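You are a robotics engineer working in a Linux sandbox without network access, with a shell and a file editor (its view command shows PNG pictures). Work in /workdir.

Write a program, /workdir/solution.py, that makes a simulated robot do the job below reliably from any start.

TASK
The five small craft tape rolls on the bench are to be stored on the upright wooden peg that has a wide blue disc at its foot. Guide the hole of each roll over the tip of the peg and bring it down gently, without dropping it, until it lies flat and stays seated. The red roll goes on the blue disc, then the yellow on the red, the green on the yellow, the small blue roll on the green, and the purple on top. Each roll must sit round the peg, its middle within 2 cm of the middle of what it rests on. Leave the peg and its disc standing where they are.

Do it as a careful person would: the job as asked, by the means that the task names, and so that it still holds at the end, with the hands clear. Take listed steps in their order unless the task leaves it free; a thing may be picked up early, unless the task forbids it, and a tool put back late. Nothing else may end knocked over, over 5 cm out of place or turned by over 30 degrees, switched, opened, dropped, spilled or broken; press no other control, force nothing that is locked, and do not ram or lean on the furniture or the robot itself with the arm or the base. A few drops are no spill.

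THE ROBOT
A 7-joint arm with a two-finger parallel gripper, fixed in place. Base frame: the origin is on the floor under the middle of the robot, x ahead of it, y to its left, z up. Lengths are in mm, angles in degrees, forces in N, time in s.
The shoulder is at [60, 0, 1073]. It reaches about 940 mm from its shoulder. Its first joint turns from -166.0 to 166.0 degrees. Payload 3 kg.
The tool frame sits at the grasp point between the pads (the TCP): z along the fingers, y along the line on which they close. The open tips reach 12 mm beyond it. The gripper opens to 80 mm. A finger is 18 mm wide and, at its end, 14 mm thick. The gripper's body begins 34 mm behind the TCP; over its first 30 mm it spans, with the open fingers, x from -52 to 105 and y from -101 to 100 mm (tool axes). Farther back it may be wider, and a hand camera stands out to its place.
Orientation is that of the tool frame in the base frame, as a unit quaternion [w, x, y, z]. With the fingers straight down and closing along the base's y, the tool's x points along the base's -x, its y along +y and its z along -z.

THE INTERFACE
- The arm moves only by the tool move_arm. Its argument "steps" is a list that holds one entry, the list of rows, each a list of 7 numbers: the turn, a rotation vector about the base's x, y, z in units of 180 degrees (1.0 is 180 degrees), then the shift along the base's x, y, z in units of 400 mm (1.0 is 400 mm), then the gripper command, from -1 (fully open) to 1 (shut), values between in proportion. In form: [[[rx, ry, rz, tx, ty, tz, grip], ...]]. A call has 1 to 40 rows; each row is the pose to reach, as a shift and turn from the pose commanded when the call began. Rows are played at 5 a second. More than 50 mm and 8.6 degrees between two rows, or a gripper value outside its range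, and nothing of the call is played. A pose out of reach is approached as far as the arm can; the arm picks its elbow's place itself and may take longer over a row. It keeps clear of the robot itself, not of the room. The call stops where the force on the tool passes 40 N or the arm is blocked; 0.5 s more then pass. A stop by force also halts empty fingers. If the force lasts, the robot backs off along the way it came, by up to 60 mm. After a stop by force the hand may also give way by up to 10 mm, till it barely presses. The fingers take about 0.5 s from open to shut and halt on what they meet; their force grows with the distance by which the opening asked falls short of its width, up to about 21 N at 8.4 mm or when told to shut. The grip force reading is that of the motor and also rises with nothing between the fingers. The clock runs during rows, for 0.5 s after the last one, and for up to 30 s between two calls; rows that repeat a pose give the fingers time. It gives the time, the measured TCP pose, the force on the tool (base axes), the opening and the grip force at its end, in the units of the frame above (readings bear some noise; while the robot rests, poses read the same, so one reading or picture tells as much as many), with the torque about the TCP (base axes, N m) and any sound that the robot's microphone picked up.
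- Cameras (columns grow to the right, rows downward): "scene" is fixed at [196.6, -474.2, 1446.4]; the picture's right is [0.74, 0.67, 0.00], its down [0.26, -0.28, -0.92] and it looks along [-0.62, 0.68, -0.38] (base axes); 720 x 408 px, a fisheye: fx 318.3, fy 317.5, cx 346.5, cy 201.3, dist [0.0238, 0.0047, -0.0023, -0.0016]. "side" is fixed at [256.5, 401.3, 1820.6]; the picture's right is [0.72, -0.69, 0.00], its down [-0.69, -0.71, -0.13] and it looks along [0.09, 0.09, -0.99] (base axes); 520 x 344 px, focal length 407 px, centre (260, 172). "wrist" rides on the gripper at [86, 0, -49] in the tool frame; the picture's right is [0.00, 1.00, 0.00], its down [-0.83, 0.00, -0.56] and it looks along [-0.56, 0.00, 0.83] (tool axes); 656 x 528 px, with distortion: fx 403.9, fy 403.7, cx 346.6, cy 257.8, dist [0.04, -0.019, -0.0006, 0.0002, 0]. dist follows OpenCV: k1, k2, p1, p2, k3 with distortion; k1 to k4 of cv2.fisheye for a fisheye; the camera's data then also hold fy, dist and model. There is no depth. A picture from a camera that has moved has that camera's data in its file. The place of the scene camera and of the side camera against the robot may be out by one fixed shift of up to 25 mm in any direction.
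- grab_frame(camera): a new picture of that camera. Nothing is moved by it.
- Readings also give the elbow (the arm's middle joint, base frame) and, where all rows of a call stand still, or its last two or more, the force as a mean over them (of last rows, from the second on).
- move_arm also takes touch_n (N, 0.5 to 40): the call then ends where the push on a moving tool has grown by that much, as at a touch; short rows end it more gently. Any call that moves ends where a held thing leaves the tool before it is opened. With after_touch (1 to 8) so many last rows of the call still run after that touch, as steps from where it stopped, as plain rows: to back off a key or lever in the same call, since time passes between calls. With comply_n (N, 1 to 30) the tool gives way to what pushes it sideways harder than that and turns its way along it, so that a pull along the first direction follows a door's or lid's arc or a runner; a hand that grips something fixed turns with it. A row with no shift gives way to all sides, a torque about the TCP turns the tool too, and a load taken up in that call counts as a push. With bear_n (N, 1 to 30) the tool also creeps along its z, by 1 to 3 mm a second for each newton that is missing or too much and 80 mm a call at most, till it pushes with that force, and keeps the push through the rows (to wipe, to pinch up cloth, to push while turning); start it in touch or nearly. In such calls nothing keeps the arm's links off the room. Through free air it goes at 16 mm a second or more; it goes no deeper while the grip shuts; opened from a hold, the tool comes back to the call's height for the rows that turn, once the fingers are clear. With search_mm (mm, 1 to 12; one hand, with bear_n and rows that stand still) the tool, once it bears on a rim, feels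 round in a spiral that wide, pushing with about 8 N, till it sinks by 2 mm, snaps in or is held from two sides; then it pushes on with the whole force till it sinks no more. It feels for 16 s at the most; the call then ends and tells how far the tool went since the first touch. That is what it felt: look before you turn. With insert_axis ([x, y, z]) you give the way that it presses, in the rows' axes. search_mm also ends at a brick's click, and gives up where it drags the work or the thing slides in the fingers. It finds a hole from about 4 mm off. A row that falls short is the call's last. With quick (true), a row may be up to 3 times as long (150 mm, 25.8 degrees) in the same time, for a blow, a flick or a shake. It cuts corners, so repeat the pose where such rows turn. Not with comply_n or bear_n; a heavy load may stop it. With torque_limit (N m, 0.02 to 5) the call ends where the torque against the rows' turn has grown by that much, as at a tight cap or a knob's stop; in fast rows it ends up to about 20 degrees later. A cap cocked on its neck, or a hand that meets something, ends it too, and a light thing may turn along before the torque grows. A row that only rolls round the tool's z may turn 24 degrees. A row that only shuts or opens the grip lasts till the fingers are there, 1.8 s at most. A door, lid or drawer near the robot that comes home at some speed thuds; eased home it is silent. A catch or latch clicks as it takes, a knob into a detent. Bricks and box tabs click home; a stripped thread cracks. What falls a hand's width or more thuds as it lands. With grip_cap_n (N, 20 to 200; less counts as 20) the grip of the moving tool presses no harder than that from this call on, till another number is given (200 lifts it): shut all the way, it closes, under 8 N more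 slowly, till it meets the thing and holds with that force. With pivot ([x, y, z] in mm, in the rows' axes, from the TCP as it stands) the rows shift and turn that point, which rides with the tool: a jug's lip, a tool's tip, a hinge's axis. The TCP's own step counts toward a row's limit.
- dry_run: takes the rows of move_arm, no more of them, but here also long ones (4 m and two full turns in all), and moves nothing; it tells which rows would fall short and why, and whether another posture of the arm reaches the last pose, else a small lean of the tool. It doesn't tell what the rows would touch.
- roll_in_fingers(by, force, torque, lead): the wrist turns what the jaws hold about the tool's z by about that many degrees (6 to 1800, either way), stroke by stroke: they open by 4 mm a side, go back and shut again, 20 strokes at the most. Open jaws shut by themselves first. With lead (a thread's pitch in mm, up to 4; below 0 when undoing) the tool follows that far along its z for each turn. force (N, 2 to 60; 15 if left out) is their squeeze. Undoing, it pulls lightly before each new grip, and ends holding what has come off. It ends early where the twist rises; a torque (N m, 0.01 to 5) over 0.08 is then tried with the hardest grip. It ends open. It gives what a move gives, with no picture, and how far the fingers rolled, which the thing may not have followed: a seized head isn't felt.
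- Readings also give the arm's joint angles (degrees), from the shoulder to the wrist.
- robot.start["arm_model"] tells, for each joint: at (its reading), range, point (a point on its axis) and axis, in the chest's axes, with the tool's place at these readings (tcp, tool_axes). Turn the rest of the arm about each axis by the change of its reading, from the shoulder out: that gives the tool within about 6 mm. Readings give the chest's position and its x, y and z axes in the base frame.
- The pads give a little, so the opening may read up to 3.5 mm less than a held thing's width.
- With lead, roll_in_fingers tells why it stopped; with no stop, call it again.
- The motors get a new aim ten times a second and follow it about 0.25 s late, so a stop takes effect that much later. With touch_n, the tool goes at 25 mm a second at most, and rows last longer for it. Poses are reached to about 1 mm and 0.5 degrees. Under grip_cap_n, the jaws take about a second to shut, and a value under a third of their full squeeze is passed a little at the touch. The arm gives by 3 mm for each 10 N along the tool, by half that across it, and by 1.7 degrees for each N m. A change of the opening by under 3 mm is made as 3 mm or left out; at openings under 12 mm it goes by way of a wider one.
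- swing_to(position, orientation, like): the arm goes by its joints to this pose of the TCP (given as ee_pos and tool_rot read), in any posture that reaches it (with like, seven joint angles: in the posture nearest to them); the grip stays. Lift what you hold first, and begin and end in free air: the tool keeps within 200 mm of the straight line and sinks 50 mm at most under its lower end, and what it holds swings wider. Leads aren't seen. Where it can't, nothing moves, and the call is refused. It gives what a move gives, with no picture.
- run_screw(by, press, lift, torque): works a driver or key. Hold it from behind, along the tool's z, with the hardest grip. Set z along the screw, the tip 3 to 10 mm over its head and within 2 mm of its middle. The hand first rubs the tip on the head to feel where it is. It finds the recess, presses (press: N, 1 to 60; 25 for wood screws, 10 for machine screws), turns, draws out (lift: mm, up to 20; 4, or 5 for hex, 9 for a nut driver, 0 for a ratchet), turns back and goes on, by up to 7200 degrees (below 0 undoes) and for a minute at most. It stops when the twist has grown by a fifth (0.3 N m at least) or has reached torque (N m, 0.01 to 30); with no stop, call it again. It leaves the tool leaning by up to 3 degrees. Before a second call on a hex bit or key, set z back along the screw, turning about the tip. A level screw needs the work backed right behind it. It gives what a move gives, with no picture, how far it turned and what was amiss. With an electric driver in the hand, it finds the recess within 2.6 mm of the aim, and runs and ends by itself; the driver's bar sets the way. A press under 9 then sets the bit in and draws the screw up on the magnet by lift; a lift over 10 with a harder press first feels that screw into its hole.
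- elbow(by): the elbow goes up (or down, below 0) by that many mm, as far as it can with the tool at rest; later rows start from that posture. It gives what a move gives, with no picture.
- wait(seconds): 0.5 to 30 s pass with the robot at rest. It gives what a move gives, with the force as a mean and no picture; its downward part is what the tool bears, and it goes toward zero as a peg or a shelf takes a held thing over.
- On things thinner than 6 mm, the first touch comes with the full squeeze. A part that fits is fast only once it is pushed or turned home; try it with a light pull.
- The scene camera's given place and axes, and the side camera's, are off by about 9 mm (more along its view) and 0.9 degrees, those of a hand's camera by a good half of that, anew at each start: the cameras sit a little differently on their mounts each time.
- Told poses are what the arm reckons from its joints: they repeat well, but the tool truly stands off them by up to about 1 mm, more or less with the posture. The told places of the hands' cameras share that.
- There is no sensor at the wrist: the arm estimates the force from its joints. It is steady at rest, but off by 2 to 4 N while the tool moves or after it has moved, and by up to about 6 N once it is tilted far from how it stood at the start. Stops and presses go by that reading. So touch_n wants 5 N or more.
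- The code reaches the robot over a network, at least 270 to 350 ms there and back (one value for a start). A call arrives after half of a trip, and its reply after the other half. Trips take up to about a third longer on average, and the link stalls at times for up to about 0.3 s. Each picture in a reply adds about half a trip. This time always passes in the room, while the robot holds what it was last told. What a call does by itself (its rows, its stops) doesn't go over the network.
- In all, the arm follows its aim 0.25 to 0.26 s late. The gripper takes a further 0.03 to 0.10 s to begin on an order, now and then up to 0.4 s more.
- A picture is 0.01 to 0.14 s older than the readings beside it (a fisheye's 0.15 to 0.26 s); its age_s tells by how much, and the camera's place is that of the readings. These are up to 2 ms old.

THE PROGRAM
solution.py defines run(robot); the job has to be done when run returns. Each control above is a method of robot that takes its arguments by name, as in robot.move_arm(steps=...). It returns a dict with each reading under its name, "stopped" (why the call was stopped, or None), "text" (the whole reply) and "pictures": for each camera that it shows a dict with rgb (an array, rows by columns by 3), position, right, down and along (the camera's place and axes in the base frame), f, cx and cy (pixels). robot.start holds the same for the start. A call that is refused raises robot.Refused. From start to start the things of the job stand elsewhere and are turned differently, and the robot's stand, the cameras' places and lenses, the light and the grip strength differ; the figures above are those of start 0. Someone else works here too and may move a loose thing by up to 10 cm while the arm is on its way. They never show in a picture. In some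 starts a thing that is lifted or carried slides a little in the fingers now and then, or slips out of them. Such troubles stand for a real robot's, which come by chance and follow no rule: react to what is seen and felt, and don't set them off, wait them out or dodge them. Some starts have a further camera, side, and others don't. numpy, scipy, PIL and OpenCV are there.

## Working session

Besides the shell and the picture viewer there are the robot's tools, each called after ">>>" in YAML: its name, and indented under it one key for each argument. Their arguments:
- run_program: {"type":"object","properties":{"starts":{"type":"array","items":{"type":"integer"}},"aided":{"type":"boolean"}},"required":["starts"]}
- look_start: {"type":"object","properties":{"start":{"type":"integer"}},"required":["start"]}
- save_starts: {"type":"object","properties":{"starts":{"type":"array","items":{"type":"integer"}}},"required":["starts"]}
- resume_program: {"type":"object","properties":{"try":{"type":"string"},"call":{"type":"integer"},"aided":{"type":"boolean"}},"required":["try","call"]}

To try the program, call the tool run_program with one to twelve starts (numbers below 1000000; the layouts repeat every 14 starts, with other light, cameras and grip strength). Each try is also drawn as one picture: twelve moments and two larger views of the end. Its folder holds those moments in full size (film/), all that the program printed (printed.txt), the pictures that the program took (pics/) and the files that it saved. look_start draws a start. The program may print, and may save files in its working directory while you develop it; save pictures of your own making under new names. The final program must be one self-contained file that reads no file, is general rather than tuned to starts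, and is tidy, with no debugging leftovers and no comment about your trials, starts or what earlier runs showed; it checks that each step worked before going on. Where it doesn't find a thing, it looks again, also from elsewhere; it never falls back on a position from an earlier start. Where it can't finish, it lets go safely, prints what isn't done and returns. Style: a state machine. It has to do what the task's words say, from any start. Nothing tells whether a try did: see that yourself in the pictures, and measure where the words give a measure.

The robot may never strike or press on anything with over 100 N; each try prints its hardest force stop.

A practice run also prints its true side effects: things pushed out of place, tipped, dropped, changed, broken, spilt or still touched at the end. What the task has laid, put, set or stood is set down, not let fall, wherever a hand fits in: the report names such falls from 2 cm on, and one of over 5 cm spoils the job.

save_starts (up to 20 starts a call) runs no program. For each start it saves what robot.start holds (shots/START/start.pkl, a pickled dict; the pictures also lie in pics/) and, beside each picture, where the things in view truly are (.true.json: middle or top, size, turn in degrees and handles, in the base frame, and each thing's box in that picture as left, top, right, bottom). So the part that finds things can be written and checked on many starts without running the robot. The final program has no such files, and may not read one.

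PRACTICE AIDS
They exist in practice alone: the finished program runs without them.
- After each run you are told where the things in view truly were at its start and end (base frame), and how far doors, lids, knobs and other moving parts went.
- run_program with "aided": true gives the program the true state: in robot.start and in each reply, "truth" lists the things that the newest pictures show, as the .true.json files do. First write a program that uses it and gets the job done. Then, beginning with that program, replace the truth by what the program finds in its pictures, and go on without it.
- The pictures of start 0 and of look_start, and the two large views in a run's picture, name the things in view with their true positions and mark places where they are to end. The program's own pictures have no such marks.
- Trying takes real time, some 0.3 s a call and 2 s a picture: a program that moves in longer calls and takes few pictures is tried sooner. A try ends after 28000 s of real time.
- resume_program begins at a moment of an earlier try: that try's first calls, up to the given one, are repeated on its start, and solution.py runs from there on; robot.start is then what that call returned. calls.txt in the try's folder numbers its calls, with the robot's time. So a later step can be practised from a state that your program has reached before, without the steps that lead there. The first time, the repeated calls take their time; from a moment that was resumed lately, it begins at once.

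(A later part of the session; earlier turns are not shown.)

View /workdir/v/a.png

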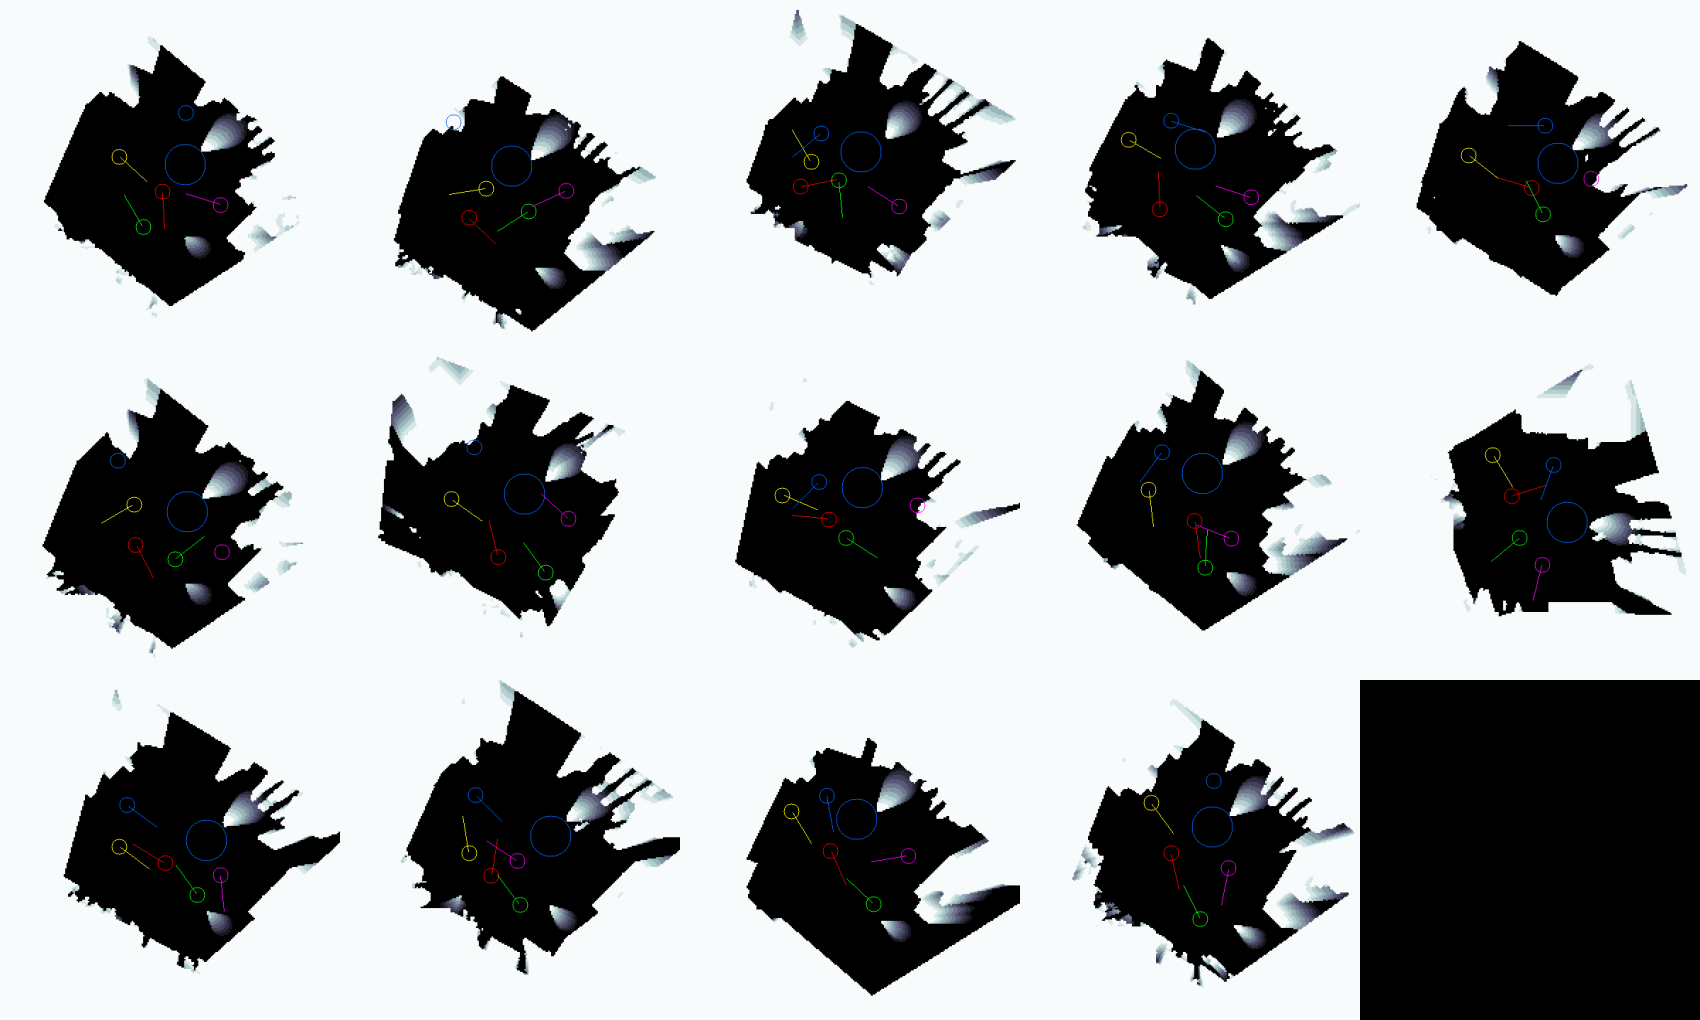

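```bash
cd /workdir && ls && wc -l src/* && cat build.sh && cat src/a_head.py && cat src/c_map.py
```

```text
aided1.py
bak
base.py
build.sh
clr.py
col.py
far.py
hooks
kin.py
lay.py
mc.py
mont.py
off.py
pics
post.py
rep.py
runs
shots
slide.py
solution.py
src
start0
summ.sh
t.py
t1.py
v
wr.py
   97 src/a_head.py
  247 src/b_vision.py
  201 src/c_map.py
  279 src/d_arm.py
  138 src/d_plan.py
  388 src/e_job.py
   53 src/z_debug.txt
 1403 total
#!/bin/bash
# build.sh [debug [hookfile]]
cd /workdir; cat src/a_head.py src/b_vision.py src/c_map.py src/d_arm.py src/d_plan.py src/e_job.py > solution.py
[ "$1" = debug ] && cat src/z_debug.txt $2 >> solution.py
python3 -c "import runpy; g=runpy.run_path('solution.py'); print('ok',g['HAND'].shape)"
"""Store five tape rolls on the peg: red, yellow, green, blue, purple.

Each roll is taken by its outside with the hand tilted, so that the peg passes
between the palm and the hand camera and the roll is held all the way down.
Everything is found with the hand camera, whose mount is calibrated on the way.
Lengths are in mm, angles in degrees, forces in N.
"""
from dataclasses import dataclass, field, replace
from itertools import product

import cv2
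import numpy as np
from scipy.ndimage import map_coordinates
from scipy.optimize import least_squares
from scipy.spatial.transform import Rotation

ORDER = ("red", "yellow", "green", "blue", "purple")

# The things. Heights are counted from the bench.
ROLL_RADIUS, HOLE_RADIUS, ROLL_HEIGHT = 21.7, 14.8, 15.0
PEG_RADIUS, PEG_HEIGHT, PEG_DOME = 9.1, 135.0, 6.0
DISC_RADIUS, DISC_TOP, DISC_ROUNDING = 53.5, 34.5, 10.5
FOOT_RADIUS, FOOT_TOP = 58.0, 14.0

# The hand and its use.
GRASP_TILT = 50.0             # as far as the hand can lean with its tips on the bench
THREAD_TILTS = (43.0, 56.0)   # tilts at which the peg passes between palm and camera
BENCH_TILTS = (-12.0, 51.0)   # tilts at which the tips are the hand's lowest part
TIP_GAP = 1.5                 # the tips stay this far above a roll's underside
WIDE, READY, SQUEEZE = 80.0, 54.0, 30.0   # openings; SQUEEZE can't close on the peg
TRAVEL_HEIGHT = PEG_HEIGHT + 45.0
LIGHT_TOUCH, FIRM_TOUCH = 6.0, 9.0

# The arm: shoulder to elbow, elbow to the wrist's hinge, and from there on to the TCP.
UPPER_ARM, FOREARM, ARM_LENGTH = 326.6, 392.8, 714.0
UPPER_ARM_BEND, FOREARM_BEND = 14.6, 12.1   # of their joints' axes against these lines
WRIST_OFFSET, WRIST_LENGTH = 88.0, 207.0

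# Hue from, hue to, saturation from, saturation to, in a white-balanced picture.
COLOURS = {
    "red": (-18, 13, 0.55, 1.0),
    "yellow": (42, 66, 0.66, 1.0),
    "green": (90, 158, 0.38, 1.0),
    "blue": (200, 243, 0.42, 1.0),
    "purple": (250, 312, 0.35, 1.0),
    "peg": (17, 40, 0.30, 0.78),
    "wood": (20, 50, 0.16, 0.72),
}
BENCH_RGB = np.array([1.0, 0.835, 0.59])

UP = np.array([0.0, 0.0, 1.0])


def unit(vector):
    return vector / np.linalg.norm(vector, axis=-1, keepdims=True)


def cross(a, b):
    """The cross product of two single vectors, much quicker than numpy's."""
    return np.array([a[1] * b[2] - a[2] * b[1], a[2] * b[0] - a[0] * b[2],
                     a[0] * b[1] - a[1] * b[0]])


def turned(vector, towards, angle):
    """A unit vector, turned towards another that is square to it."""
    return np.cos(np.radians(angle)) * vector + np.sin(np.radians(angle)) * towards


def level(heading):
    """The level unit vector with this heading."""
    return turned(*np.eye(3)[:2], heading)


def heading_of(vector):
    return float(np.degrees(np.arctan2(vector[1], vector[0])))


def wrap(angle):
    return (angle + 180.0) % 360.0 - 180.0


def at_height(point, z):
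    return np.array([point[0], point[1], z])


def apart(a, b):
    """The distance between two points as seen from above."""
    return float(np.hypot(a[0] - b[0], a[1] - b[1]))


def spokes(axis, count=48):
    """Unit vectors all round an axis."""
    first = unit(cross(axis, [0.36, 0.48, 0.8]))
    angles = np.linspace(0, 2 * np.pi, count, endpoint=False)[:, None]
    return np.cos(angles) * first + np.sin(angles) * cross(axis, first)


# ---------------------------------------------------------------- what is known of the bench

@dataclass
class Track:
    """The sightings of one thing while it lay at one place on the bench."""
    place: np.ndarray
    height: float
    sightings: list = field(default_factory=list)


class Space:
    """The space just over the bench, in cells. A cell counts as taken till it is seen through."""

    CELL, COUNT = np.array([4.0, 4.0, 12.0]), np.array([240, 240, 10])

    def __init__(self, middle):
        self.corner = middle - at_height(self.CELL * self.COUNT / 2, -3)
        self.taken = np.ones(self.COUNT, np.uint8)
        self.gaps = None

    def carve(self, view, unknown):
        """Free the cells that lie, in this picture, clear of the mask of unknown things."""
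        cells = np.argwhere(self.taken)
        points = self.corner + cells * self.CELL
        pixel_size = view.local(points)[:, 2] / view.lens[0, 0]
        clear = view.shows(points) & (view.sample(edge_distance(unknown), points) * pixel_size > 2)
        self.taken[tuple(cells[clear].T)] = 0
        self.gaps = self.CELL[0] * np.dstack([edge_distance(self.taken[..., layer:].max(axis=2))
                                              for layer in range(self.COUNT[2])])

    def room(self, points):
        """How far sideways each point is from what is taken at its height or above it."""
        x, y, layer = ((points - self.corner) / self.CELL).T
        gaps = map_coordinates(self.gaps, [x, y, np.floor(layer)], order=1, mode="nearest")
        return np.where(layer < self.COUNT[2], gaps, 1000.0)


class Bench:
    """The bench's height, the things on it, the free space over it and the camera's mount."""

    def __init__(self, robot, shoulder):
        self.robot = robot
        self.shoulder = shoulder
        self.mount = np.zeros(6)
        self.gain = None
        self.calibrated = False
        self.z = None
        self.foot = None        # the peg's axis, at the bench
        self.rolls = {}         # colour: Fit, of the loose rolls
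        self.tracks = []
        self.open_tracks = {}
        self.touches = []
        self.piled = 0          # how many rolls are on the peg
        self.space = None

    def picture(self):
        picture = self.robot.grab_frame(camera="wrist")["pictures"]["wrist"]
        if self.foot is None:
            self.gain = white_balance(picture["rgb"])
        return View(picture, self.mount, self.gain)

    def note_disc(self, view):
        height = DISC_TOP - DISC_ROUNDING

        def plausible(centre, slack):
            if self.z is None:
                return abs(centre[2] - self.shoulder[2] + 200) < 250 + slack
            return abs(centre[2] - self.z - height) < 35 + slack

        fit = find_disc(view, plausible, [] if self.foot is None else [self.foot + height * UP])
        if fit is None:
            return False
        if self.z is None:
            self.z = fit.centre[2] - height
        self.foot = self.put_on_bench("disc", view, fit, height) - height * UP
        return True

    def note_roll(self, view, colour, thorough=False):
        def plausible(centre, slack):
            return (-25 - slack < centre[2] - self.z < 75 + slack
                    and 20 - slack < apart(centre, self.foot) < 700 + slack
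                    and apart(centre, self.shoulder) < 960 + slack)

        fit = find_roll(view, colour, plausible, thorough)
        if fit is None:
            return False
        depth_doubt = 0.03 * np.linalg.norm(fit.centre - view.eye) + (3 if self.calibrated else 20)
        if fit.lean < 12 and fit.centre[2] - self.z - ROLL_HEIGHT / 2 < depth_doubt:
            fit = Fit(self.put_on_bench(colour, view, fit, ROLL_HEIGHT / 2), UP, fit.score)
        if self.calibrated or colour not in self.rolls or fit.score > 0.85:
            self.rolls[colour] = fit
        return True

    def forget_roll(self, colour):
        self.rolls.pop(colour, None)
        self.open_tracks.pop(colour, None)

    def put_on_bench(self, name, view, fit, height):
        """Where a thing that lies on the bench is. A clear sighting also serves to calibrate."""
        local = view.local(fit.centre)

        def place():
            ray = view.axes @ local
            return view.eye + ray * (self.z + height - view.eye[2]) / ray[2]

        if fit.score > 0.85:
            track = self.open_tracks.get(name)
            if track is None or apart(track.place, place()) > (4 if self.calibrated else 40):
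                track = self.open_tracks[name] = Track(place()[:2], height)
                self.tracks.append(track)
            track.sightings.append((view.told_eye, view.told_axes, local))
            self.calibrate()
            view.remount(self.mount)
        return place()

    def note_touch(self, z):
        self.touches.append(z)
        self.calibrate()

    def calibrate(self):
        """Fit the camera's mount, the bench's height and the places to all that was seen and felt."""
        rows = [(index, track.height, *sighting) for index, track in enumerate(self.tracks)
                for sighting in track.sightings]
        if not rows:
            return
        which, heights, eyes, axes, locals_ = map(np.array, zip(*rows))
        ranges = np.linalg.norm(locals_, axis=1)
        rays = unit(np.einsum("nij,nj->ni", axes, locals_))

        def misfit(x):
            mounted = x[:3] + Rotation.from_rotvec(x[3:6], degrees=True).apply(locals_)
            gaps = (eyes + np.einsum("nij,nj->ni", axes, mounted)
                    - np.c_[x[7:].reshape(-1, 2)[which], x[6] + heights])
            along = np.sum(gaps * rays, axis=1)
            across = (gaps - along[:, None] * rays) / (0.5 + ranges[:, None] / 700)
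            return np.r_[across.ravel(), along / (0.8 + 12 * (ranges / 450) ** 3),
                         x[:3] / 8, x[3:6] / 0.7, (np.array(self.touches) - x[6]) / 0.4]

        start = np.r_[self.mount, self.z, np.ravel([track.place for track in self.tracks])]
        x = least_squares(misfit, start, loss="soft_l1", f_scale=1.5, max_nfev=50).x
        self.mount, self.z = x[:6], x[6]
        for track, place in zip(self.tracks, x[7:].reshape(-1, 2)):
            track.place = place

    def middle(self):
        """The middle of the things of the job."""
        places = np.array([self.foot] + [fit.centre for fit in self.rolls.values()])
        return at_height((places.min(axis=0) + places.max(axis=0)) / 2, self.z)

    def posts(self, without=None):
        """The known things as upright cylinders: x, y, radius and top."""
        stand = ((FOOT_RADIUS, FOOT_TOP), (DISC_RADIUS, DISC_TOP), (PEG_RADIUS, PEG_HEIGHT),
                 (ROLL_RADIUS + 3, DISC_TOP + self.piled * ROLL_HEIGHT))
        posts = [(*self.foot[:2], radius, self.z + top) for radius, top in stand]
        posts += [(*fit.centre[:2], ROLL_RADIUS + 1, fit.centre[2] + half_height(fit.lean))
                  for colour, fit in self.rolls.items() if colour != without]
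        return np.array(posts)

    def note_bare(self, view):
        """Note the space through which this picture shows bare wood or known things."""
        if self.space is None:
            self.space = Space(self.middle())
        view.remount(self.mount)
        unknown = 1 - view.mask("wood")
        for x, y, radius, top in self.posts():
            rim = [x, y, 0] + (radius + 5) * spokes(UP, 24)
            pixels = view.project(np.r_[rim + self.z * UP, rim + top * UP])
            cv2.fillConvexPoly(unknown, cv2.convexHull(pixels.astype(np.int32)), 0)
        self.space.carve(view, cv2.morphologyEx(unknown, cv2.MORPH_OPEN, np.ones((7, 7), np.uint8)))

    def room(self, points, posts):
        return np.minimum(room_from_posts(points, posts), self.space.room(points))

    def free_spots(self, near):
        """Roomy spots, best first, that are surely bench: between things seen on it or by the peg."""
        places = [at_height(track.place, self.z) for track in self.tracks]
        between = [a + share * (b - a) for a in places for b in places for share in (0.2, 0.5)]
        beside = list(self.foot + 2.3 * FOOT_RADIUS * spokes(UP, 24))
        spots = np.unique(np.round(between + beside), axis=0)
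        room = self.room(spots, self.posts())
        costs = [0.05 * apart(spot, near) + max(0, abs(apart(spot, self.shoulder) - 660) - 60)
                 for spot in spots] - np.minimum(room, 75)
        return [at_height(spots[index], self.z) for index in np.argsort(costs)
                if room[index] > ROLL_RADIUS + 15]


def half_height(lean):
    """How far a roll that leans so much reaches above and below its middle."""
    lean = np.radians(abs(lean))
    return ROLL_HEIGHT / 2 * abs(np.cos(lean)) + ROLL_RADIUS * np.sin(lean)


def room_from_posts(points, posts):
    """Each point's distance to the nearest post, negative within one."""
    beside = np.linalg.norm(points[:, None, :2] - posts[:, :2], axis=2) - posts[:, 2]
    above = points[:, 2:] - posts[:, 3]
    room = (np.hypot(np.maximum(beside, 0), np.maximum(above, 0))
            + np.minimum(np.maximum(beside, above), 0))
    return room.min(axis=1, initial=1000.0)
```

```bash
cd /workdir && cat src/b_vision.py
```

```text
# ---------------------------------------------------------------- pictures

class View:
    """One picture of the hand camera. `mount` corrects its told place and axes."""

    def __init__(self, picture, mount, gain):
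        self.told_eye = np.array(picture["position"], float)
        told = np.array([picture["right"], picture["down"], picture["along"]], float)
        self.told_axes = Rotation.from_matrix(told.T).as_matrix()
        self.lens = np.array([[picture["f"], 0, picture["cx"]],
                              [0, picture.get("fy", picture["f"]), picture["cy"]],
                              [0, 0, 1]], float)
        self.dist = np.array(picture.get("dist", np.zeros(5)), float)
        self.rgb = (picture["rgb"] * gain).astype(np.float32)
        self.hsv = to_hsv(self.rgb)
        self.remount(mount)

    def remount(self, mount):
        self.eye = self.told_eye + self.told_axes @ mount[:3]
        self.axes = self.told_axes @ Rotation.from_rotvec(mount[3:], degrees=True).as_matrix()

    def local(self, points):
        return (points - self.eye) @ self.axes

    def world(self, local):
        return self.eye + local @ self.axes.T

    def project(self, points):
        local = self.local(np.atleast_2d(points))
        x, y = np.clip(local[:, :2] / np.maximum(local[:, 2:], 1.0), -1.3, 1.3).T
        k1, k2, p1, p2, k3 = self.dist
        r2 = x * x + y * y
        radial = 1 + r2 * (k1 + r2 * (k2 + r2 * k3))
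        bent = np.c_[x * radial + 2 * p1 * x * y + p2 * (r2 + 2 * x * x),
                     y * radial + 2 * p2 * x * y + p1 * (r2 + 2 * y * y)]
        return bent * self.lens.diagonal()[:2] + self.lens[:2, 2]

    def rays(self, pixels):
        flat = cv2.undistortPoints(np.reshape(pixels, (-1, 1, 2)).astype(float),
                                   self.lens, self.dist)[:, 0]
        return unit(np.c_[flat, np.ones(len(flat))]) @ self.axes.T

    def shows(self, points):
        """Which points lie within the picture's frame."""
        pixels = self.project(points)
        rows, columns = self.hsv.shape[:2]
        return np.all((pixels > 2) & (pixels < [columns - 3, rows - 3]), axis=1)

    def sample(self, image, points):
        return map_coordinates(image, self.project(points).T[::-1], output=float,
                               order=1, mode="nearest")

    def mask(self, colour):
        low, high, palest, deepest = COLOURS[colour]
        hue, saturation, value = cv2.split(self.hsv)
        mask = (((hue - low) % 360 <= high - low) & (saturation >= palest)
                & (saturation <= deepest) & (saturation * value > 0.025))
        return cv2.medianBlur(mask.astype(np.uint8), 3)

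    def sharp_mask(self, colour):
        """The mask with its rim put halfway between the colours on either side."""
        mask = self.mask(colour)
        inside = cv2.erode(mask, np.ones((3, 3), np.uint8))
        outside = 1 - cv2.dilate(mask, np.ones((5, 5), np.uint8))
        rim = (inside + outside) == 0
        unlike = []
        for side in (inside, outside):
            weight = cv2.GaussianBlur(side.astype(np.float32), (0, 0), 1.5)
            total = cv2.GaussianBlur(self.rgb * side[..., None], (0, 0), 1.5)
            rim &= weight > 1e-3
            unlike.append(np.linalg.norm(self.rgb - total / (weight[..., None] + 1e-9), axis=2))
        return np.where(rim, unlike[0] < unlike[1], mask).astype(np.uint8)


def to_hsv(rgb):
    smooth = cv2.GaussianBlur(rgb.astype(np.float32) / 255, (0, 0), 0.7)
    return cv2.cvtColor(smooth, cv2.COLOR_RGB2HSV)


def white_balance(rgb):
    """Channel gains that give the bench, the light wood in a picture, its proper tint."""
    hue, saturation, value = cv2.split(to_hsv(rgb))
    wood = (np.abs(hue - 39) < 16) & (saturation > 0.22) & (saturation < 0.6)
    if wood.mean() < 0.1:
        return np.ones(3)
    gain = BENCH_RGB / np.median(rgb[wood & (value >= np.median(value[wood]))], axis=0)
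    return np.clip(gain / gain[1], 0.85, 1.18)


def edge_distance(mask):
    """Pixels to the mask's edge: positive outside, negative inside."""
    outside = cv2.distanceTransform(1 - mask, cv2.DIST_L2, 5)
    inside = cv2.distanceTransform(mask, cv2.DIST_L2, 5)
    signed = np.where(mask > 0, 0.5 - inside, outside - 0.5)
    return cv2.GaussianBlur(np.clip(signed, -500, 500), (0, 0), 0.7)


def patches(view, mask, least_area):
    """Each patch of a mask and each hole in one: its ray, its half angle's tangent, is a hole."""
    contours, tree = cv2.findContours(mask, cv2.RETR_CCOMP, cv2.CHAIN_APPROX_NONE)
    for index, contour in enumerate(contours):
        hull = cv2.convexHull(contour)
        if cv2.contourArea(hull) < least_area:
            continue
        rays = view.rays(hull)
        middle = unit(rays.mean(axis=0))
        across = spokes(middle, 4)[:2]
        flat = rays @ across.T / (rays @ middle)[:, None]
        shift, size = cv2.minEnclosingCircle((flat * 1000).astype(np.float32))
        yield unit(middle + np.array(shift) / 1000 @ across), size / 1000, tree[0, index, 3] >= 0


@dataclass
class Fit:
    """A round thing as found in a picture; score is the share of its outline that was there."""
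    centre: np.ndarray
    axis: np.ndarray
    score: float = 1.0

    @property
    def lean(self):
        return float(np.degrees(np.arccos(min(1.0, abs(self.axis[2])))))


def roll_outline(centre, axis, eye):
    """The edges of a roll's coloured part: its silhouette and the near rim of its hole."""
    around = spokes(axis)
    half = axis * np.copysign(ROLL_HEIGHT / 2, axis @ (eye - centre))
    wall_seen = (around @ (eye - centre) > ROLL_RADIUS)[:, None]
    return centre + np.r_[ROLL_RADIUS * around + np.where(wall_seen, -half, half),
                          HOLE_RADIUS * around + half]


def disc_outline(centre, axis, eye):
    around = spokes(axis, 72)
    core = centre + (DISC_RADIUS - DISC_ROUNDING) * around
    return core + DISC_ROUNDING * unit(np.cross(np.cross(axis, around), eye - core))


def tip_outline(centre, axis, eye):
    return centre + PEG_RADIUS * spokes(unit(eye - centre))


def fit_outline(view, edges, outline, centre, axis=UP, may_lean=False):
    """Move a thing till its outline lies on the edges of its colour."""
    across = spokes(axis, 4)[:2]

    def placed(x):
        return centre + x[:3], unit(axis + x[4:] @ across / ROLL_RADIUS) if may_lean else axis

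    def misfit(x):
        points = outline(*placed(x), view.eye)
        gaps = np.where(view.shows(points), view.sample(edges, points) - x[3], 1.0)
        return np.r_[gaps, np.full(8, x[3]), 0.3 * x[4:]]

    x = np.zeros(6 if may_lean else 4)
    for scale in (3.0, 0.8):
        x = least_squares(misfit, x, loss="cauchy", f_scale=scale, max_nfev=25, ftol=1e-3).x
    centre, axis = placed(x)
    points = outline(centre, axis, view.eye)
    slack = 0.6 + 0.25 * view.lens[0, 0] / np.linalg.norm(centre - view.eye)
    gaps = np.abs(view.sample(edges, points) - np.clip(x[3], -1, 1))
    score = np.mean(view.shows(points) & (gaps < slack))
    return Fit(centre, axis * np.copysign(1.0, axis[2]), float(score))


def fit_roll(view, edges, centre, thorough):
    """The best pose for a roll about here: lying flat, unless a leaning one fits clearly better."""
    flat = fit_outline(view, edges, roll_outline, centre)
    if not thorough or flat.score > 0.9:
        return flat
    leaning = max((fit_outline(view, edges, roll_outline, centre,
                               unit(level(heading) + rise * UP), may_lean=True)
                   for rise, turn in ((1.2, 360), (0.0, 180)) for heading in range(0, turn, 45)),
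                  key=lambda fit: fit.score)
    return leaning if leaning.score > flat.score + 0.12 else flat


def find_roll(view, colour, plausible, thorough=False):
    """The roll of this colour, at a place that is `plausible`, or None."""
    mask = view.sharp_mask(colour)
    edges = edge_distance(mask)
    fits = []
    for ray, size, is_hole in patches(view, mask, 80):
        if is_hole:
            seed = view.eye + ray * HOLE_RADIUS / size - UP * ROLL_HEIGHT / 2
        else:
            seed = view.eye + ray * (ROLL_RADIUS / size + ROLL_HEIGHT / 2)
        if plausible(seed, 80):
            fits.append(fit_roll(view, edges, seed, thorough and not is_hole))
    fits = [fit for fit in fits if fit.score > 0.62 and plausible(fit.centre, 0)]
    return max(fits, key=lambda fit: fit.score, default=None)


def find_disc(view, plausible, expected):
    """The wide blue disc, which unlike a blue dish has something else in its middle, or None."""
    mask = view.sharp_mask("blue")
    edges = edge_distance(mask)
    seeds = [view.eye + ray * DISC_RADIUS / size
             for ray, size, is_hole in patches(view, mask, 1200) if not is_hole]
    fits = []
    for seed in seeds + expected:
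        if not plausible(seed, 120) or not view.shows(seed)[0]:
            continue
        fit = fit_outline(view, edges, disc_outline, seed)
        top = fit.centre + DISC_ROUNDING * UP
        face = view.sample(mask, top + 0.75 * DISC_RADIUS * spokes(UP)).mean()
        middle = view.sample(mask, top + 0.5 * PEG_RADIUS * spokes(UP)).mean()
        if fit.score > 0.55 and face > 0.6 and middle < 0.5 and plausible(fit.centre, 0):
            fits.append(fit)
    return max(fits, key=lambda fit: fit.score, default=None)


def find_tip(view, expected):
    """The peg's tip in a picture taken from above it, or None."""
    fit = fit_outline(view, edge_distance(view.sharp_mask("peg")), tip_outline, expected)
    ray = fit.centre - view.eye
    tip = view.eye + ray * (expected[2] - view.eye[2]) / ray[2]
    if fit.score > 0.5 and abs(fit.centre[2] - expected[2]) < 15 and apart(tip, expected) < 5:
        return tip
    return None


def find_held(view, colour, expected, tool_axes):
    """The roll between the fingers, which may have slid or swivelled there, or None."""
    edges = edge_distance(view.sharp_mask(colour))
    fits = [fit_outline(view, edges, roll_outline, expected.centre, expected.axis, True)]
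    for swivel in (0, 25, -25, 55, -55, 90):
        if max(fit.score for fit in fits) > 0.8:
            break
        axis = Rotation.from_rotvec(swivel * tool_axes[:, 1], degrees=True).apply(expected.axis)
        fits += [fit_outline(view, edges, roll_outline, expected.centre + 6 * slide, axis, True)
                 for slide in spokes(tool_axes[:, 1], 4)]
    best = max(fits, key=lambda fit: fit.score)
    return best if best.score > 0.45 else None


def is_on_peg(view, foot, place):
    """Whether a slanting picture shows the right roll at this place of the pile."""
    middle = foot + UP * (DISC_TOP + (place + 0.5) * ROLL_HEIGHT)
    facing = heading_of(view.eye - foot)
    band = middle + ROLL_RADIUS * np.array([level(facing + turn) for turn in range(-45, 46, 9)])
    mask = view.mask(ORDER[place])
    return bool(view.shows(band).all()) and any(
        view.sample(mask, band + rise * UP).mean() > 0.7 for rise in (-3, 0, 3))
```

```bash
cd /workdir && cat src/d_arm.py src/d_plan.py
```

```text
# ---------------------------------------------------------------- the arm

@dataclass(frozen=True)
class Pose:
    """The fingers lean by `tilt` from straight down towards `heading`, the camera on top.

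    The heading is not wrapped: it also tells how far the wrist is wound up.
    `swivel` is how far the elbow is to stand to the left of its highest place.
    """
    tcp: np.ndarray
    heading: float
    tilt: float
    swivel: float = 0.0

    @property
    def axes(self):
        ahead = level(self.heading)
        return np.c_[turned(ahead, UP, self.tilt), level(self.heading - 90),
                     turned(-UP, ahead, self.tilt)]

    def at(self, z):
        return replace(self, tcp=at_height(self.tcp, z))

    def shifted(self, shift):
        return replace(self, tcp=self.tcp + shift)

    def blend(self, other, share):
        return Pose(self.tcp + share * (other.tcp - self.tcp),
                    self.heading + share * (other.heading - self.heading),
                    self.tilt + share * (other.tilt - self.tilt))


def tip_depth(tilt):
    """How far the fingertips reach below the TCP."""
    return 12.9 * np.cos(np.radians(tilt)) + 9.6 * abs(np.sin(np.radians(tilt)))


def tube(start, end, radius):
    """Points all over a cylinder."""
    around = radius * spokes(unit(end - start), 24)
    rings = np.linspace(start, end, int(np.linalg.norm(end - start) / 14) + 2)[:, None] + around
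    caps = [cap + share * around[::skip] for cap in (start, end)
            for share, skip in ((0.7, 1), (0.4, 2), (0.15, 6))]
    return np.vstack([*rings, *caps])


def box(xs, ys, zs, spacing):
    """Points all over a box."""
    lines = [np.linspace(low, high, int((high - low) / spacing) + 2) for low, high in (xs, ys, zs)]
    grid = np.stack(np.meshgrid(*lines, indexing="ij"), axis=-1)
    skin = np.ones(grid.shape[:3], bool)
    skin[1:-1, 1:-1, 1:-1] = False
    return grid[skin]


def hand_surface():
    """Points all over the hand with its fingers ready to grasp, in the tool frame."""
    pad = READY / 2
    finger = np.r_[box((-10, 10), (pad, pad + 15), (-6, 13), 5),
                   box((-11, 11), (pad, pad + 21), (-18, -6), 6),
                   box((-11, 11), (pad, pad + 27), (-34, -18), 7)]
    return np.r_[finger, finger * [1, -1, 1],
                 box((-21, 21), (-103, 103), (-100, -34), 9),    # body
                 box((-53, -21), (-30, 30), (-100, -43), 9),     # its boss
                 box((21, 74), (-6, 6), (-100, -70), 10),        # camera bracket
                 box((76, 115), (-15, 15), (-85, -48), 10),      # camera
                 box((-12, 12), (40, 98), (-124, -100), 10),     # plug
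                 box((-30, 30), (-89, -30), (-142, -100), 10),   # guiding grip
                 tube(-100 * UP, -290 * UP, 45)]


HAND = hand_surface()
CAMERA_PLACE = np.array([86.0, 0.0, -49.0])
CAMERA_DOWN_TILT = 34.0     # at this tilt the camera looks straight down


@dataclass
class Posture:
    """How the arm stands for a pose."""
    joints: np.ndarray
    span: float             # from the shoulder to the wrist
    elbow: np.ndarray
    forearm: np.ndarray     # its direction
    wrist: np.ndarray
    hinge: np.ndarray       # the wrist's axis


def twists(axes):
    """The angle, about each inner one of a chain of square axes, between its neighbours."""
    return np.degrees([np.arctan2(axis @ cross(before, after), before @ after)
                       for before, axis, after in zip(axes, axes[1:], axes[2:])])


class ArmModel:
    """The arm's geometry: what it can reach, in which posture, and what room that takes."""

    def __init__(self, start):
        model, chest = start["arm_model"], np.array(start["chest axes"])
        self.shoulder = start["chest position"] + model["point"][0] @ chest
        self.joint_ranges = np.array(model["range"], float)
        axes = np.array([[1, 0, 0], *model["axis"], model["tool_axes"][1]]) @ chest
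        self.joint_offsets = model["at"] - twists(axes)
        self.chest_axis = axes[0]

    def bearing(self, point):
        return heading_of(point - self.shoulder)

    def swing(self, pose):
        """The heading against the arm's direction; at -180 the camera faces the robot's side."""
        return pose.heading - self.bearing(pose.tcp)

    def stretch(self, pose):
        """The least distance from the shoulder to the wrist that this pose allows."""
        fingers = pose.axes[:, 2]
        back = pose.tcp - WRIST_LENGTH * fingers - self.shoulder
        return np.hypot(back @ fingers, np.linalg.norm(cross(back, fingers)) - WRIST_OFFSET)

    def drawn_in(self, pose, limit=ARM_LENGTH):
        """The pose, brought as much nearer to the robot as it takes to reach it."""
        inward = -2 * level(self.bearing(pose.tcp))
        while self.stretch(pose) > limit and apart(pose.tcp, self.shoulder) > 380:
            pose = pose.shifted(inward)
        return pose

    def posture(self, pose):
        _, across, fingers = pose.axes.T
        back = pose.tcp - WRIST_LENGTH * fingers
        forearm = unit(back - self.shoulder)
        for _ in range(7):
            hinge = unit(cross(forearm, fingers))
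            wrist = back + WRIST_OFFSET * cross(hinge, fingers)
            span = np.linalg.norm(wrist - self.shoulder)
            outward = (wrist - self.shoulder) / span
            left = unit(cross(UP, outward))
            upward = turned(cross(outward, left), left, pose.swivel)
            slope = np.degrees(np.arccos(min(
                1.0, (FOREARM ** 2 + span ** 2 - UPPER_ARM ** 2) / (2 * FOREARM * span))))
            forearm = unit(0.3 * forearm + turned(outward, upward, -slope - FOREARM_BEND))
        elbow = wrist - FOREARM * turned(outward, upward, -slope)
        elbow_axis, to_elbow = cross(upward, outward), unit(elbow - self.shoulder)
        upper_arm = turned(to_elbow, cross(to_elbow, elbow_axis), UPPER_ARM_BEND)
        shoulder_axis = unit(cross(UP, upper_arm))
        shoulder_axis *= np.copysign(1.0, shoulder_axis @ left)
        joints = self.joint_offsets + twists([self.chest_axis, UP, shoulder_axis, upper_arm,
                                              elbow_axis, forearm, hinge, fingers, across])
        wound = np.r_[np.zeros(6), -180 - self.swing(pose)]
        return Posture(wound + wrap(joints - wound), span, elbow, forearm, wrist, hinge)

    def is_easy(self, posture):
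        """Whether no joint is near its end and neither arm nor wrist is all straight."""
        low, high = self.joint_ranges.T
        return (posture.span <= ARM_LENGTH + 1 and posture.joints[5] > 14
                and np.all((posture.joints > low + 8) & (posture.joints < high - 8)))

    def surface(self, pose):
        """Points all over the hand, then over wrist and forearm, with some play for the elbow."""
        parts = [pose.tcp + HAND @ pose.axes.T]
        for play in (-9, 9):
            posture = self.posture(replace(pose, swivel=pose.swivel + play))
            wrist, hinge = posture.wrist, posture.hinge
            parts += [tube(wrist - 52 * hinge, wrist + 124 * hinge, 46),
                      tube(wrist, pose.tcp - WRIST_LENGTH * pose.axes[:, 2], 47),
                      tube(wrist + 85 * hinge, wrist + 30 * hinge - 200 * posture.forearm, 45)]
        return np.vstack(parts)


class Arm(ArmModel):
    """Moves along poses and keeps the latest readings."""

    ROWS_PER_SECOND, ROWS_PER_CALL = 5, 22

    def __init__(self, robot):
        super().__init__(robot.start)
        self.robot = robot
        self.opening = WIDE
        self.read(robot.start)
        self.adopt_reading(self.bearing(self.tcp) - 135)

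    def read(self, reply):
        self.tcp = np.array(reply["ee_pos"], float)
        self.axes = Rotation.from_quat(np.roll(reply["tool_rot"], -1)).as_matrix()
        self.width = reply["gripper_width"]
        self.elbow = np.array(reply["elbow"], float)
        self.stopped = reply["stopped"]

    def adopt_reading(self, heading_near):
        """Take the measured pose for the commanded one."""
        heading = heading_near + wrap(heading_of(self.axes[:, 1]) + 90 - heading_near)
        tilt = np.degrees(np.arctan2(self.axes[2, 0], -self.axes[2, 2]))
        self.pose, self.aimed_axes = Pose(self.tcp, heading, tilt), self.axes

    @property
    def holds(self):
        return self.opening == SQUEEZE and self.width > SQUEEZE + 4

    @property
    def swivel(self):
        return min(range(-90, 91, 3), key=lambda swivel: np.linalg.norm(
            self.posture(replace(self.pose, swivel=swivel)).elbow - self.elbow))

    def row(self, pose):
        turn = Rotation.from_matrix(pose.axes @ self.aimed_axes.T).as_rotvec() / np.pi
        return np.r_[turn, (pose.tcp - self.pose.tcp) / 400, 1 - 2 * self.opening / WIDE].tolist()

    def play(self, poses, touch=None):
        """Play one row for each pose. True if the last pose was reached without a stop."""
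        options = {} if touch is None else {"touch_n": touch}
        for first in range(0, len(poses), self.ROWS_PER_CALL):
            part = poses[first:first + self.ROWS_PER_CALL]
            self.read(self.robot.move_arm(steps=[[self.row(pose) for pose in part]], **options))
            self.pose, self.aimed_axes = part[-1], part[-1].axes
            off = np.linalg.norm(self.tcp - self.pose.tcp)
            askew = np.degrees(Rotation.from_matrix(self.axes @ self.aimed_axes.T).magnitude())
            if self.stopped or (touch is None and (off > 1.6 or askew > 1.0)):
                self.adopt_reading(part[len(part) // 2].heading)
            if self.stopped or off > 4 or askew > 3:
                return False
        return True

    def follow(self, path, speed=160.0):
        """Go through the poses, easing in and out."""
        path = [self.pose] + path
        step = speed / self.ROWS_PER_SECOND
        marks = np.cumsum([0] + [
            1e-6 + max(np.linalg.norm(b.tcp - a.tcp) / step,
                       np.hypot(b.heading - a.heading, b.tilt - a.tilt) / 7)
            for a, b in zip(path, path[1:])])
        paces = np.r_[0.3, 0.7, np.ones(max(0, int(marks[-1]) - 1)), 0.7, 0.3]
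        poses = []
        for place in np.interp(np.cumsum(paces) / paces.sum() * marks[-1], marks, range(len(path))):
            leg = min(int(place), len(path) - 2)
            poses.append(path[leg].blend(path[leg + 1], place - leg))
        return self.play(poses)

    def travel(self, goal, safe_z):
        """Rise to the safe height, then go to the goal without ever overreaching."""
        start = self.drawn_in(self.pose.at(max(self.pose.tcp[2], safe_z)))
        limit = max(ARM_LENGTH - 50, self.stretch(start), self.stretch(goal))
        between = [self.drawn_in(start.blend(goal, share), limit)
                   for share in np.linspace(0.1, 0.9, 9)]
        return self.follow([start, *between, goal])

    def creep(self, goal, touch):
        """Go slowly to the goal or till something is touched. True if nothing was."""
        count = int(np.linalg.norm(goal.tcp - self.pose.tcp) / 4.5) + 2
        return self.play([self.pose.blend(goal, (k + 1) / count) for k in range(count)], touch)

    def lower(self, z, touch):
        return self.creep(self.pose.at(z), touch)

    def feel_down(self, z, early):
        """Sink till the touch that is due at this height. True unless it came over `early` too soon."""
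        for touch in (LIGHT_TOUCH, FIRM_TOUCH):
            self.lower(z - 9, touch)
            if self.tcp[2] < z + early:
                return True
            self.follow([self.pose.shifted(3 * UP)])
        return False

    def set_swivel(self, swivel):
        """Bring the elbow round, in short steps so that the hand stays where it is."""
        now = self.swivel
        if abs(swivel - now) < 8:
            return
        orientation = np.roll(Rotation.from_matrix(self.pose.axes).as_quat(), 1)
        for step in np.linspace(now, swivel, int(abs(swivel - now) / 25) + 2)[1:]:
            like = self.posture(replace(self.pose, swivel=step)).joints
            try:
                self.read(self.robot.swing_to(position=self.pose.tcp.tolist(),
                                              orientation=orientation.tolist(), like=like.tolist()))
            except self.robot.Refused:
                break
        self.adopt_reading(self.pose.heading)

    def set_opening(self, opening):
        self.opening = opening
        self.play([self.pose] * 4)


# ---------------------------------------------------------------- choosing poses

@dataclass
class Hold:
    """How a roll sits in the fingers, in the tool frame."""
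    centre: np.ndarray
    axis: np.ndarray

    @property
    def level_tilt(self):
        """The hand's tilt at which the roll lies level."""
        return (np.degrees(np.arctan2(self.axis[0], -self.axis[2])) + 70) % 180 - 70

    @property
    def thread_tilt(self):
        nearly_level = np.clip(GRASP_TILT, self.level_tilt - 3, self.level_tilt + 3)
        return float(np.clip(nearly_level, *THREAD_TILTS))

    def fits_peg(self):
        """Whether, held so, it goes down the peg level, clear of the palm and ahead of the tips."""
        tilt = self.thread_tilt
        axes = Pose(np.zeros(3), 0.0, tilt).axes
        roll, palm_edge = axes @ self.centre, axes @ [19, 0, -34]
        return (abs(self.level_tilt - tilt) < 10 and abs(self.axis[1]) < 0.2
                and roll[0] - palm_edge[0] > PEG_RADIUS + 3
                and roll[2] - ROLL_HEIGHT / 2 < 5 - tip_depth(tilt))

    def pose_for(self, centre, heading, tilt):
        """The hand's pose that brings the roll's middle to this place."""
        pose = Pose(centre, heading, tilt)
        return pose.shifted(-pose.axes @ self.centre)


class Planner:
    """Chooses poses that are within reach and clear of everything but the roll in question."""

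    DOUBT = 200.0   # the cost of a pose like one that failed, or in space not seen to be free

    def __init__(self, arm, bench, failed):
        self.arm, self.bench, self.failed = arm, bench, failed
        self.posts = bench.posts(without=ORDER[bench.piled])

    def headings(self, point):
        return self.arm.bearing(point) + np.arange(-330, 11, 5)

    def merit(self, pose, floor):
        """How good a pose is to sink into, over this floor; -inf if blocked or out of reach."""
        arm, bench = self.arm, self.bench
        over = pose.at(bench.z + TRAVEL_HEIGHT)
        stretch = max(arm.stretch(pose), arm.stretch(over) - 25)
        if stretch > ARM_LENGTH or not arm.is_easy(arm.posture(pose)):
            return -np.inf
        points = arm.surface(pose)
        wrist_room = points[len(HAND):, 2].min() - bench.z
        points = points[points[:, 2] < bench.z + PEG_HEIGHT + 25]
        halfway = points + (arm.drawn_in(over).tcp - pose.tcp) / 2
        room = room_from_posts(np.r_[points, halfway], self.posts[self.posts[:, 3] > floor + 4]).min()
        if room < 2.5 or wrist_room < 10:
            return -np.inf
        unknown = bench.space.room(points)
        doubts = int(unknown.min() < 1)
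        doubts += sum(apart(pose.tcp, other.tcp) < 20 and abs(pose.tilt - other.tilt) < 10
                      and abs(pose.heading - other.heading) < 22 for other in self.failed)
        sideways = abs(wrap(arm.swing(pose)))
        return (min(room, 10) + 0.3 * min(room, 25) + 0.1 * min(wrist_room, 60)
                + 0.5 * np.clip(unknown.min(), -20, 20) - 80 * np.mean(unknown < 1) ** 0.5
                - 0.12 * max(0, 55 - sideways) - 0.02 * max(0, sideways - 70)
                - 0.08 * max(0, stretch - 660) - 0.008 * abs(pose.heading - arm.pose.heading)
                - 0.02 * abs(pose.swivel) - self.DOUBT * doubts)

    def best(self, poses, floor, doubts=2, way=(0,)):
        """The pose that is best all along a way of shifts, with so many doubts at most, or None."""
        for swivels in ((0,), (30, -30, 55, -55)):
            choice = [replace(pose, swivel=swivel) for swivel in swivels for pose in poses]
            merits = [min(self.merit(pose.shifted(shift), floor) for shift in way)
                      for pose in choice]
            if max(merits, default=-np.inf) > -self.DOUBT * (doubts + 0.8):
                return choice[int(np.argmax(merits))]
        return None

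    def setting(self, hold, centre, tilt, floor):
        """The best pose that brings the held roll to this place, or None."""
        return self.best([hold.pose_for(centre, heading, tilt)
                          for heading in self.headings(centre)], floor)

    def floor_under(self, roll):
        lowest = roll.centre[2] - half_height(roll.lean)
        if apart(roll.centre, self.bench.foot) < DISC_RADIUS:
            return max(lowest, self.bench.z + DISC_TOP)
        return lowest if lowest > self.bench.z + 7 else self.bench.z

    def grasps(self, roll, tilts):
        floor = self.floor_under(roll)
        return [Pose(roll.centre - 0.1 * tilt * level(heading), heading, tilt)
                .at(max(roll.centre[2] + 2, floor + tip_depth(tilt) + TIP_GAP))
                for tilt in tilts for heading in self.headings(roll.centre)]

    def grasp_groups(self, roll):
        """Groups of grasps, first those that serve for threading, then those to lay it anew."""
        if roll.lean < 15:
            for tilt in (GRASP_TILT, 43, 30, 20, 10, 0):
                yield self.grasps(roll, [tilt])
            return
        poses = self.grasps(roll, range(-10, 51, 10))
        holds = [Hold(np.zeros(3), roll.axis @ pose.axes) for pose in poses]
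        for skew, lean_left in ((5, 10), (5, 32), (15, 42), (28, 55)):
            yield [pose for pose, hold in zip(poses, holds)
                   if abs(hold.axis[1]) < np.sin(np.radians(skew))
                   and abs(hold.level_tilt - np.clip(hold.level_tilt, *BENCH_TILTS)) < lean_left]

    def grasp(self, roll, doubts):
        """The best pose in which to take the roll, or None."""
        poses = (self.best(group, self.floor_under(roll), doubts)
                 for group in self.grasp_groups(roll))
        return next((pose for pose in poses if pose is not None), None)

    def hook(self, roll, doubts):
        """A pose with one fingertip in the roll's hole, and a pull to where it can be grasped."""
        if roll.lean >= 15 or self.floor_under(roll) > self.bench.z:
            return None, None
        hooks = [Pose(roll.centre - 0.05 * tilt * level(heading)
                      + (READY / 2 + 7.5) * level(heading + side), heading, tilt)
                 .at(self.bench.z + ROLL_HEIGHT / 2 + tip_depth(tilt))
                 for side in (90, -90) for tilt in (45, 35, 25, 15)
                 for heading in self.headings(roll.centre)]
        middle = self.bench.middle()
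        pulls = [length * level(heading_of(middle - roll.centre) + turn) for length in (50, 90)
                 for turn in (0, 30, -30, 60, -60, 90, -90)]
        for pull in pulls:
            way = np.linspace(0, pull, 4)
            room = self.bench.room(roll.centre + way[1:], self.posts)
            if room.min() > ROLL_RADIUS + 5 and self.grasp(Fit(roll.centre + pull, UP), 0):
                pose = self.best(hooks, self.bench.z, doubts, way)
                if pose is not None:
                    return pose, pull
        return None, None
```

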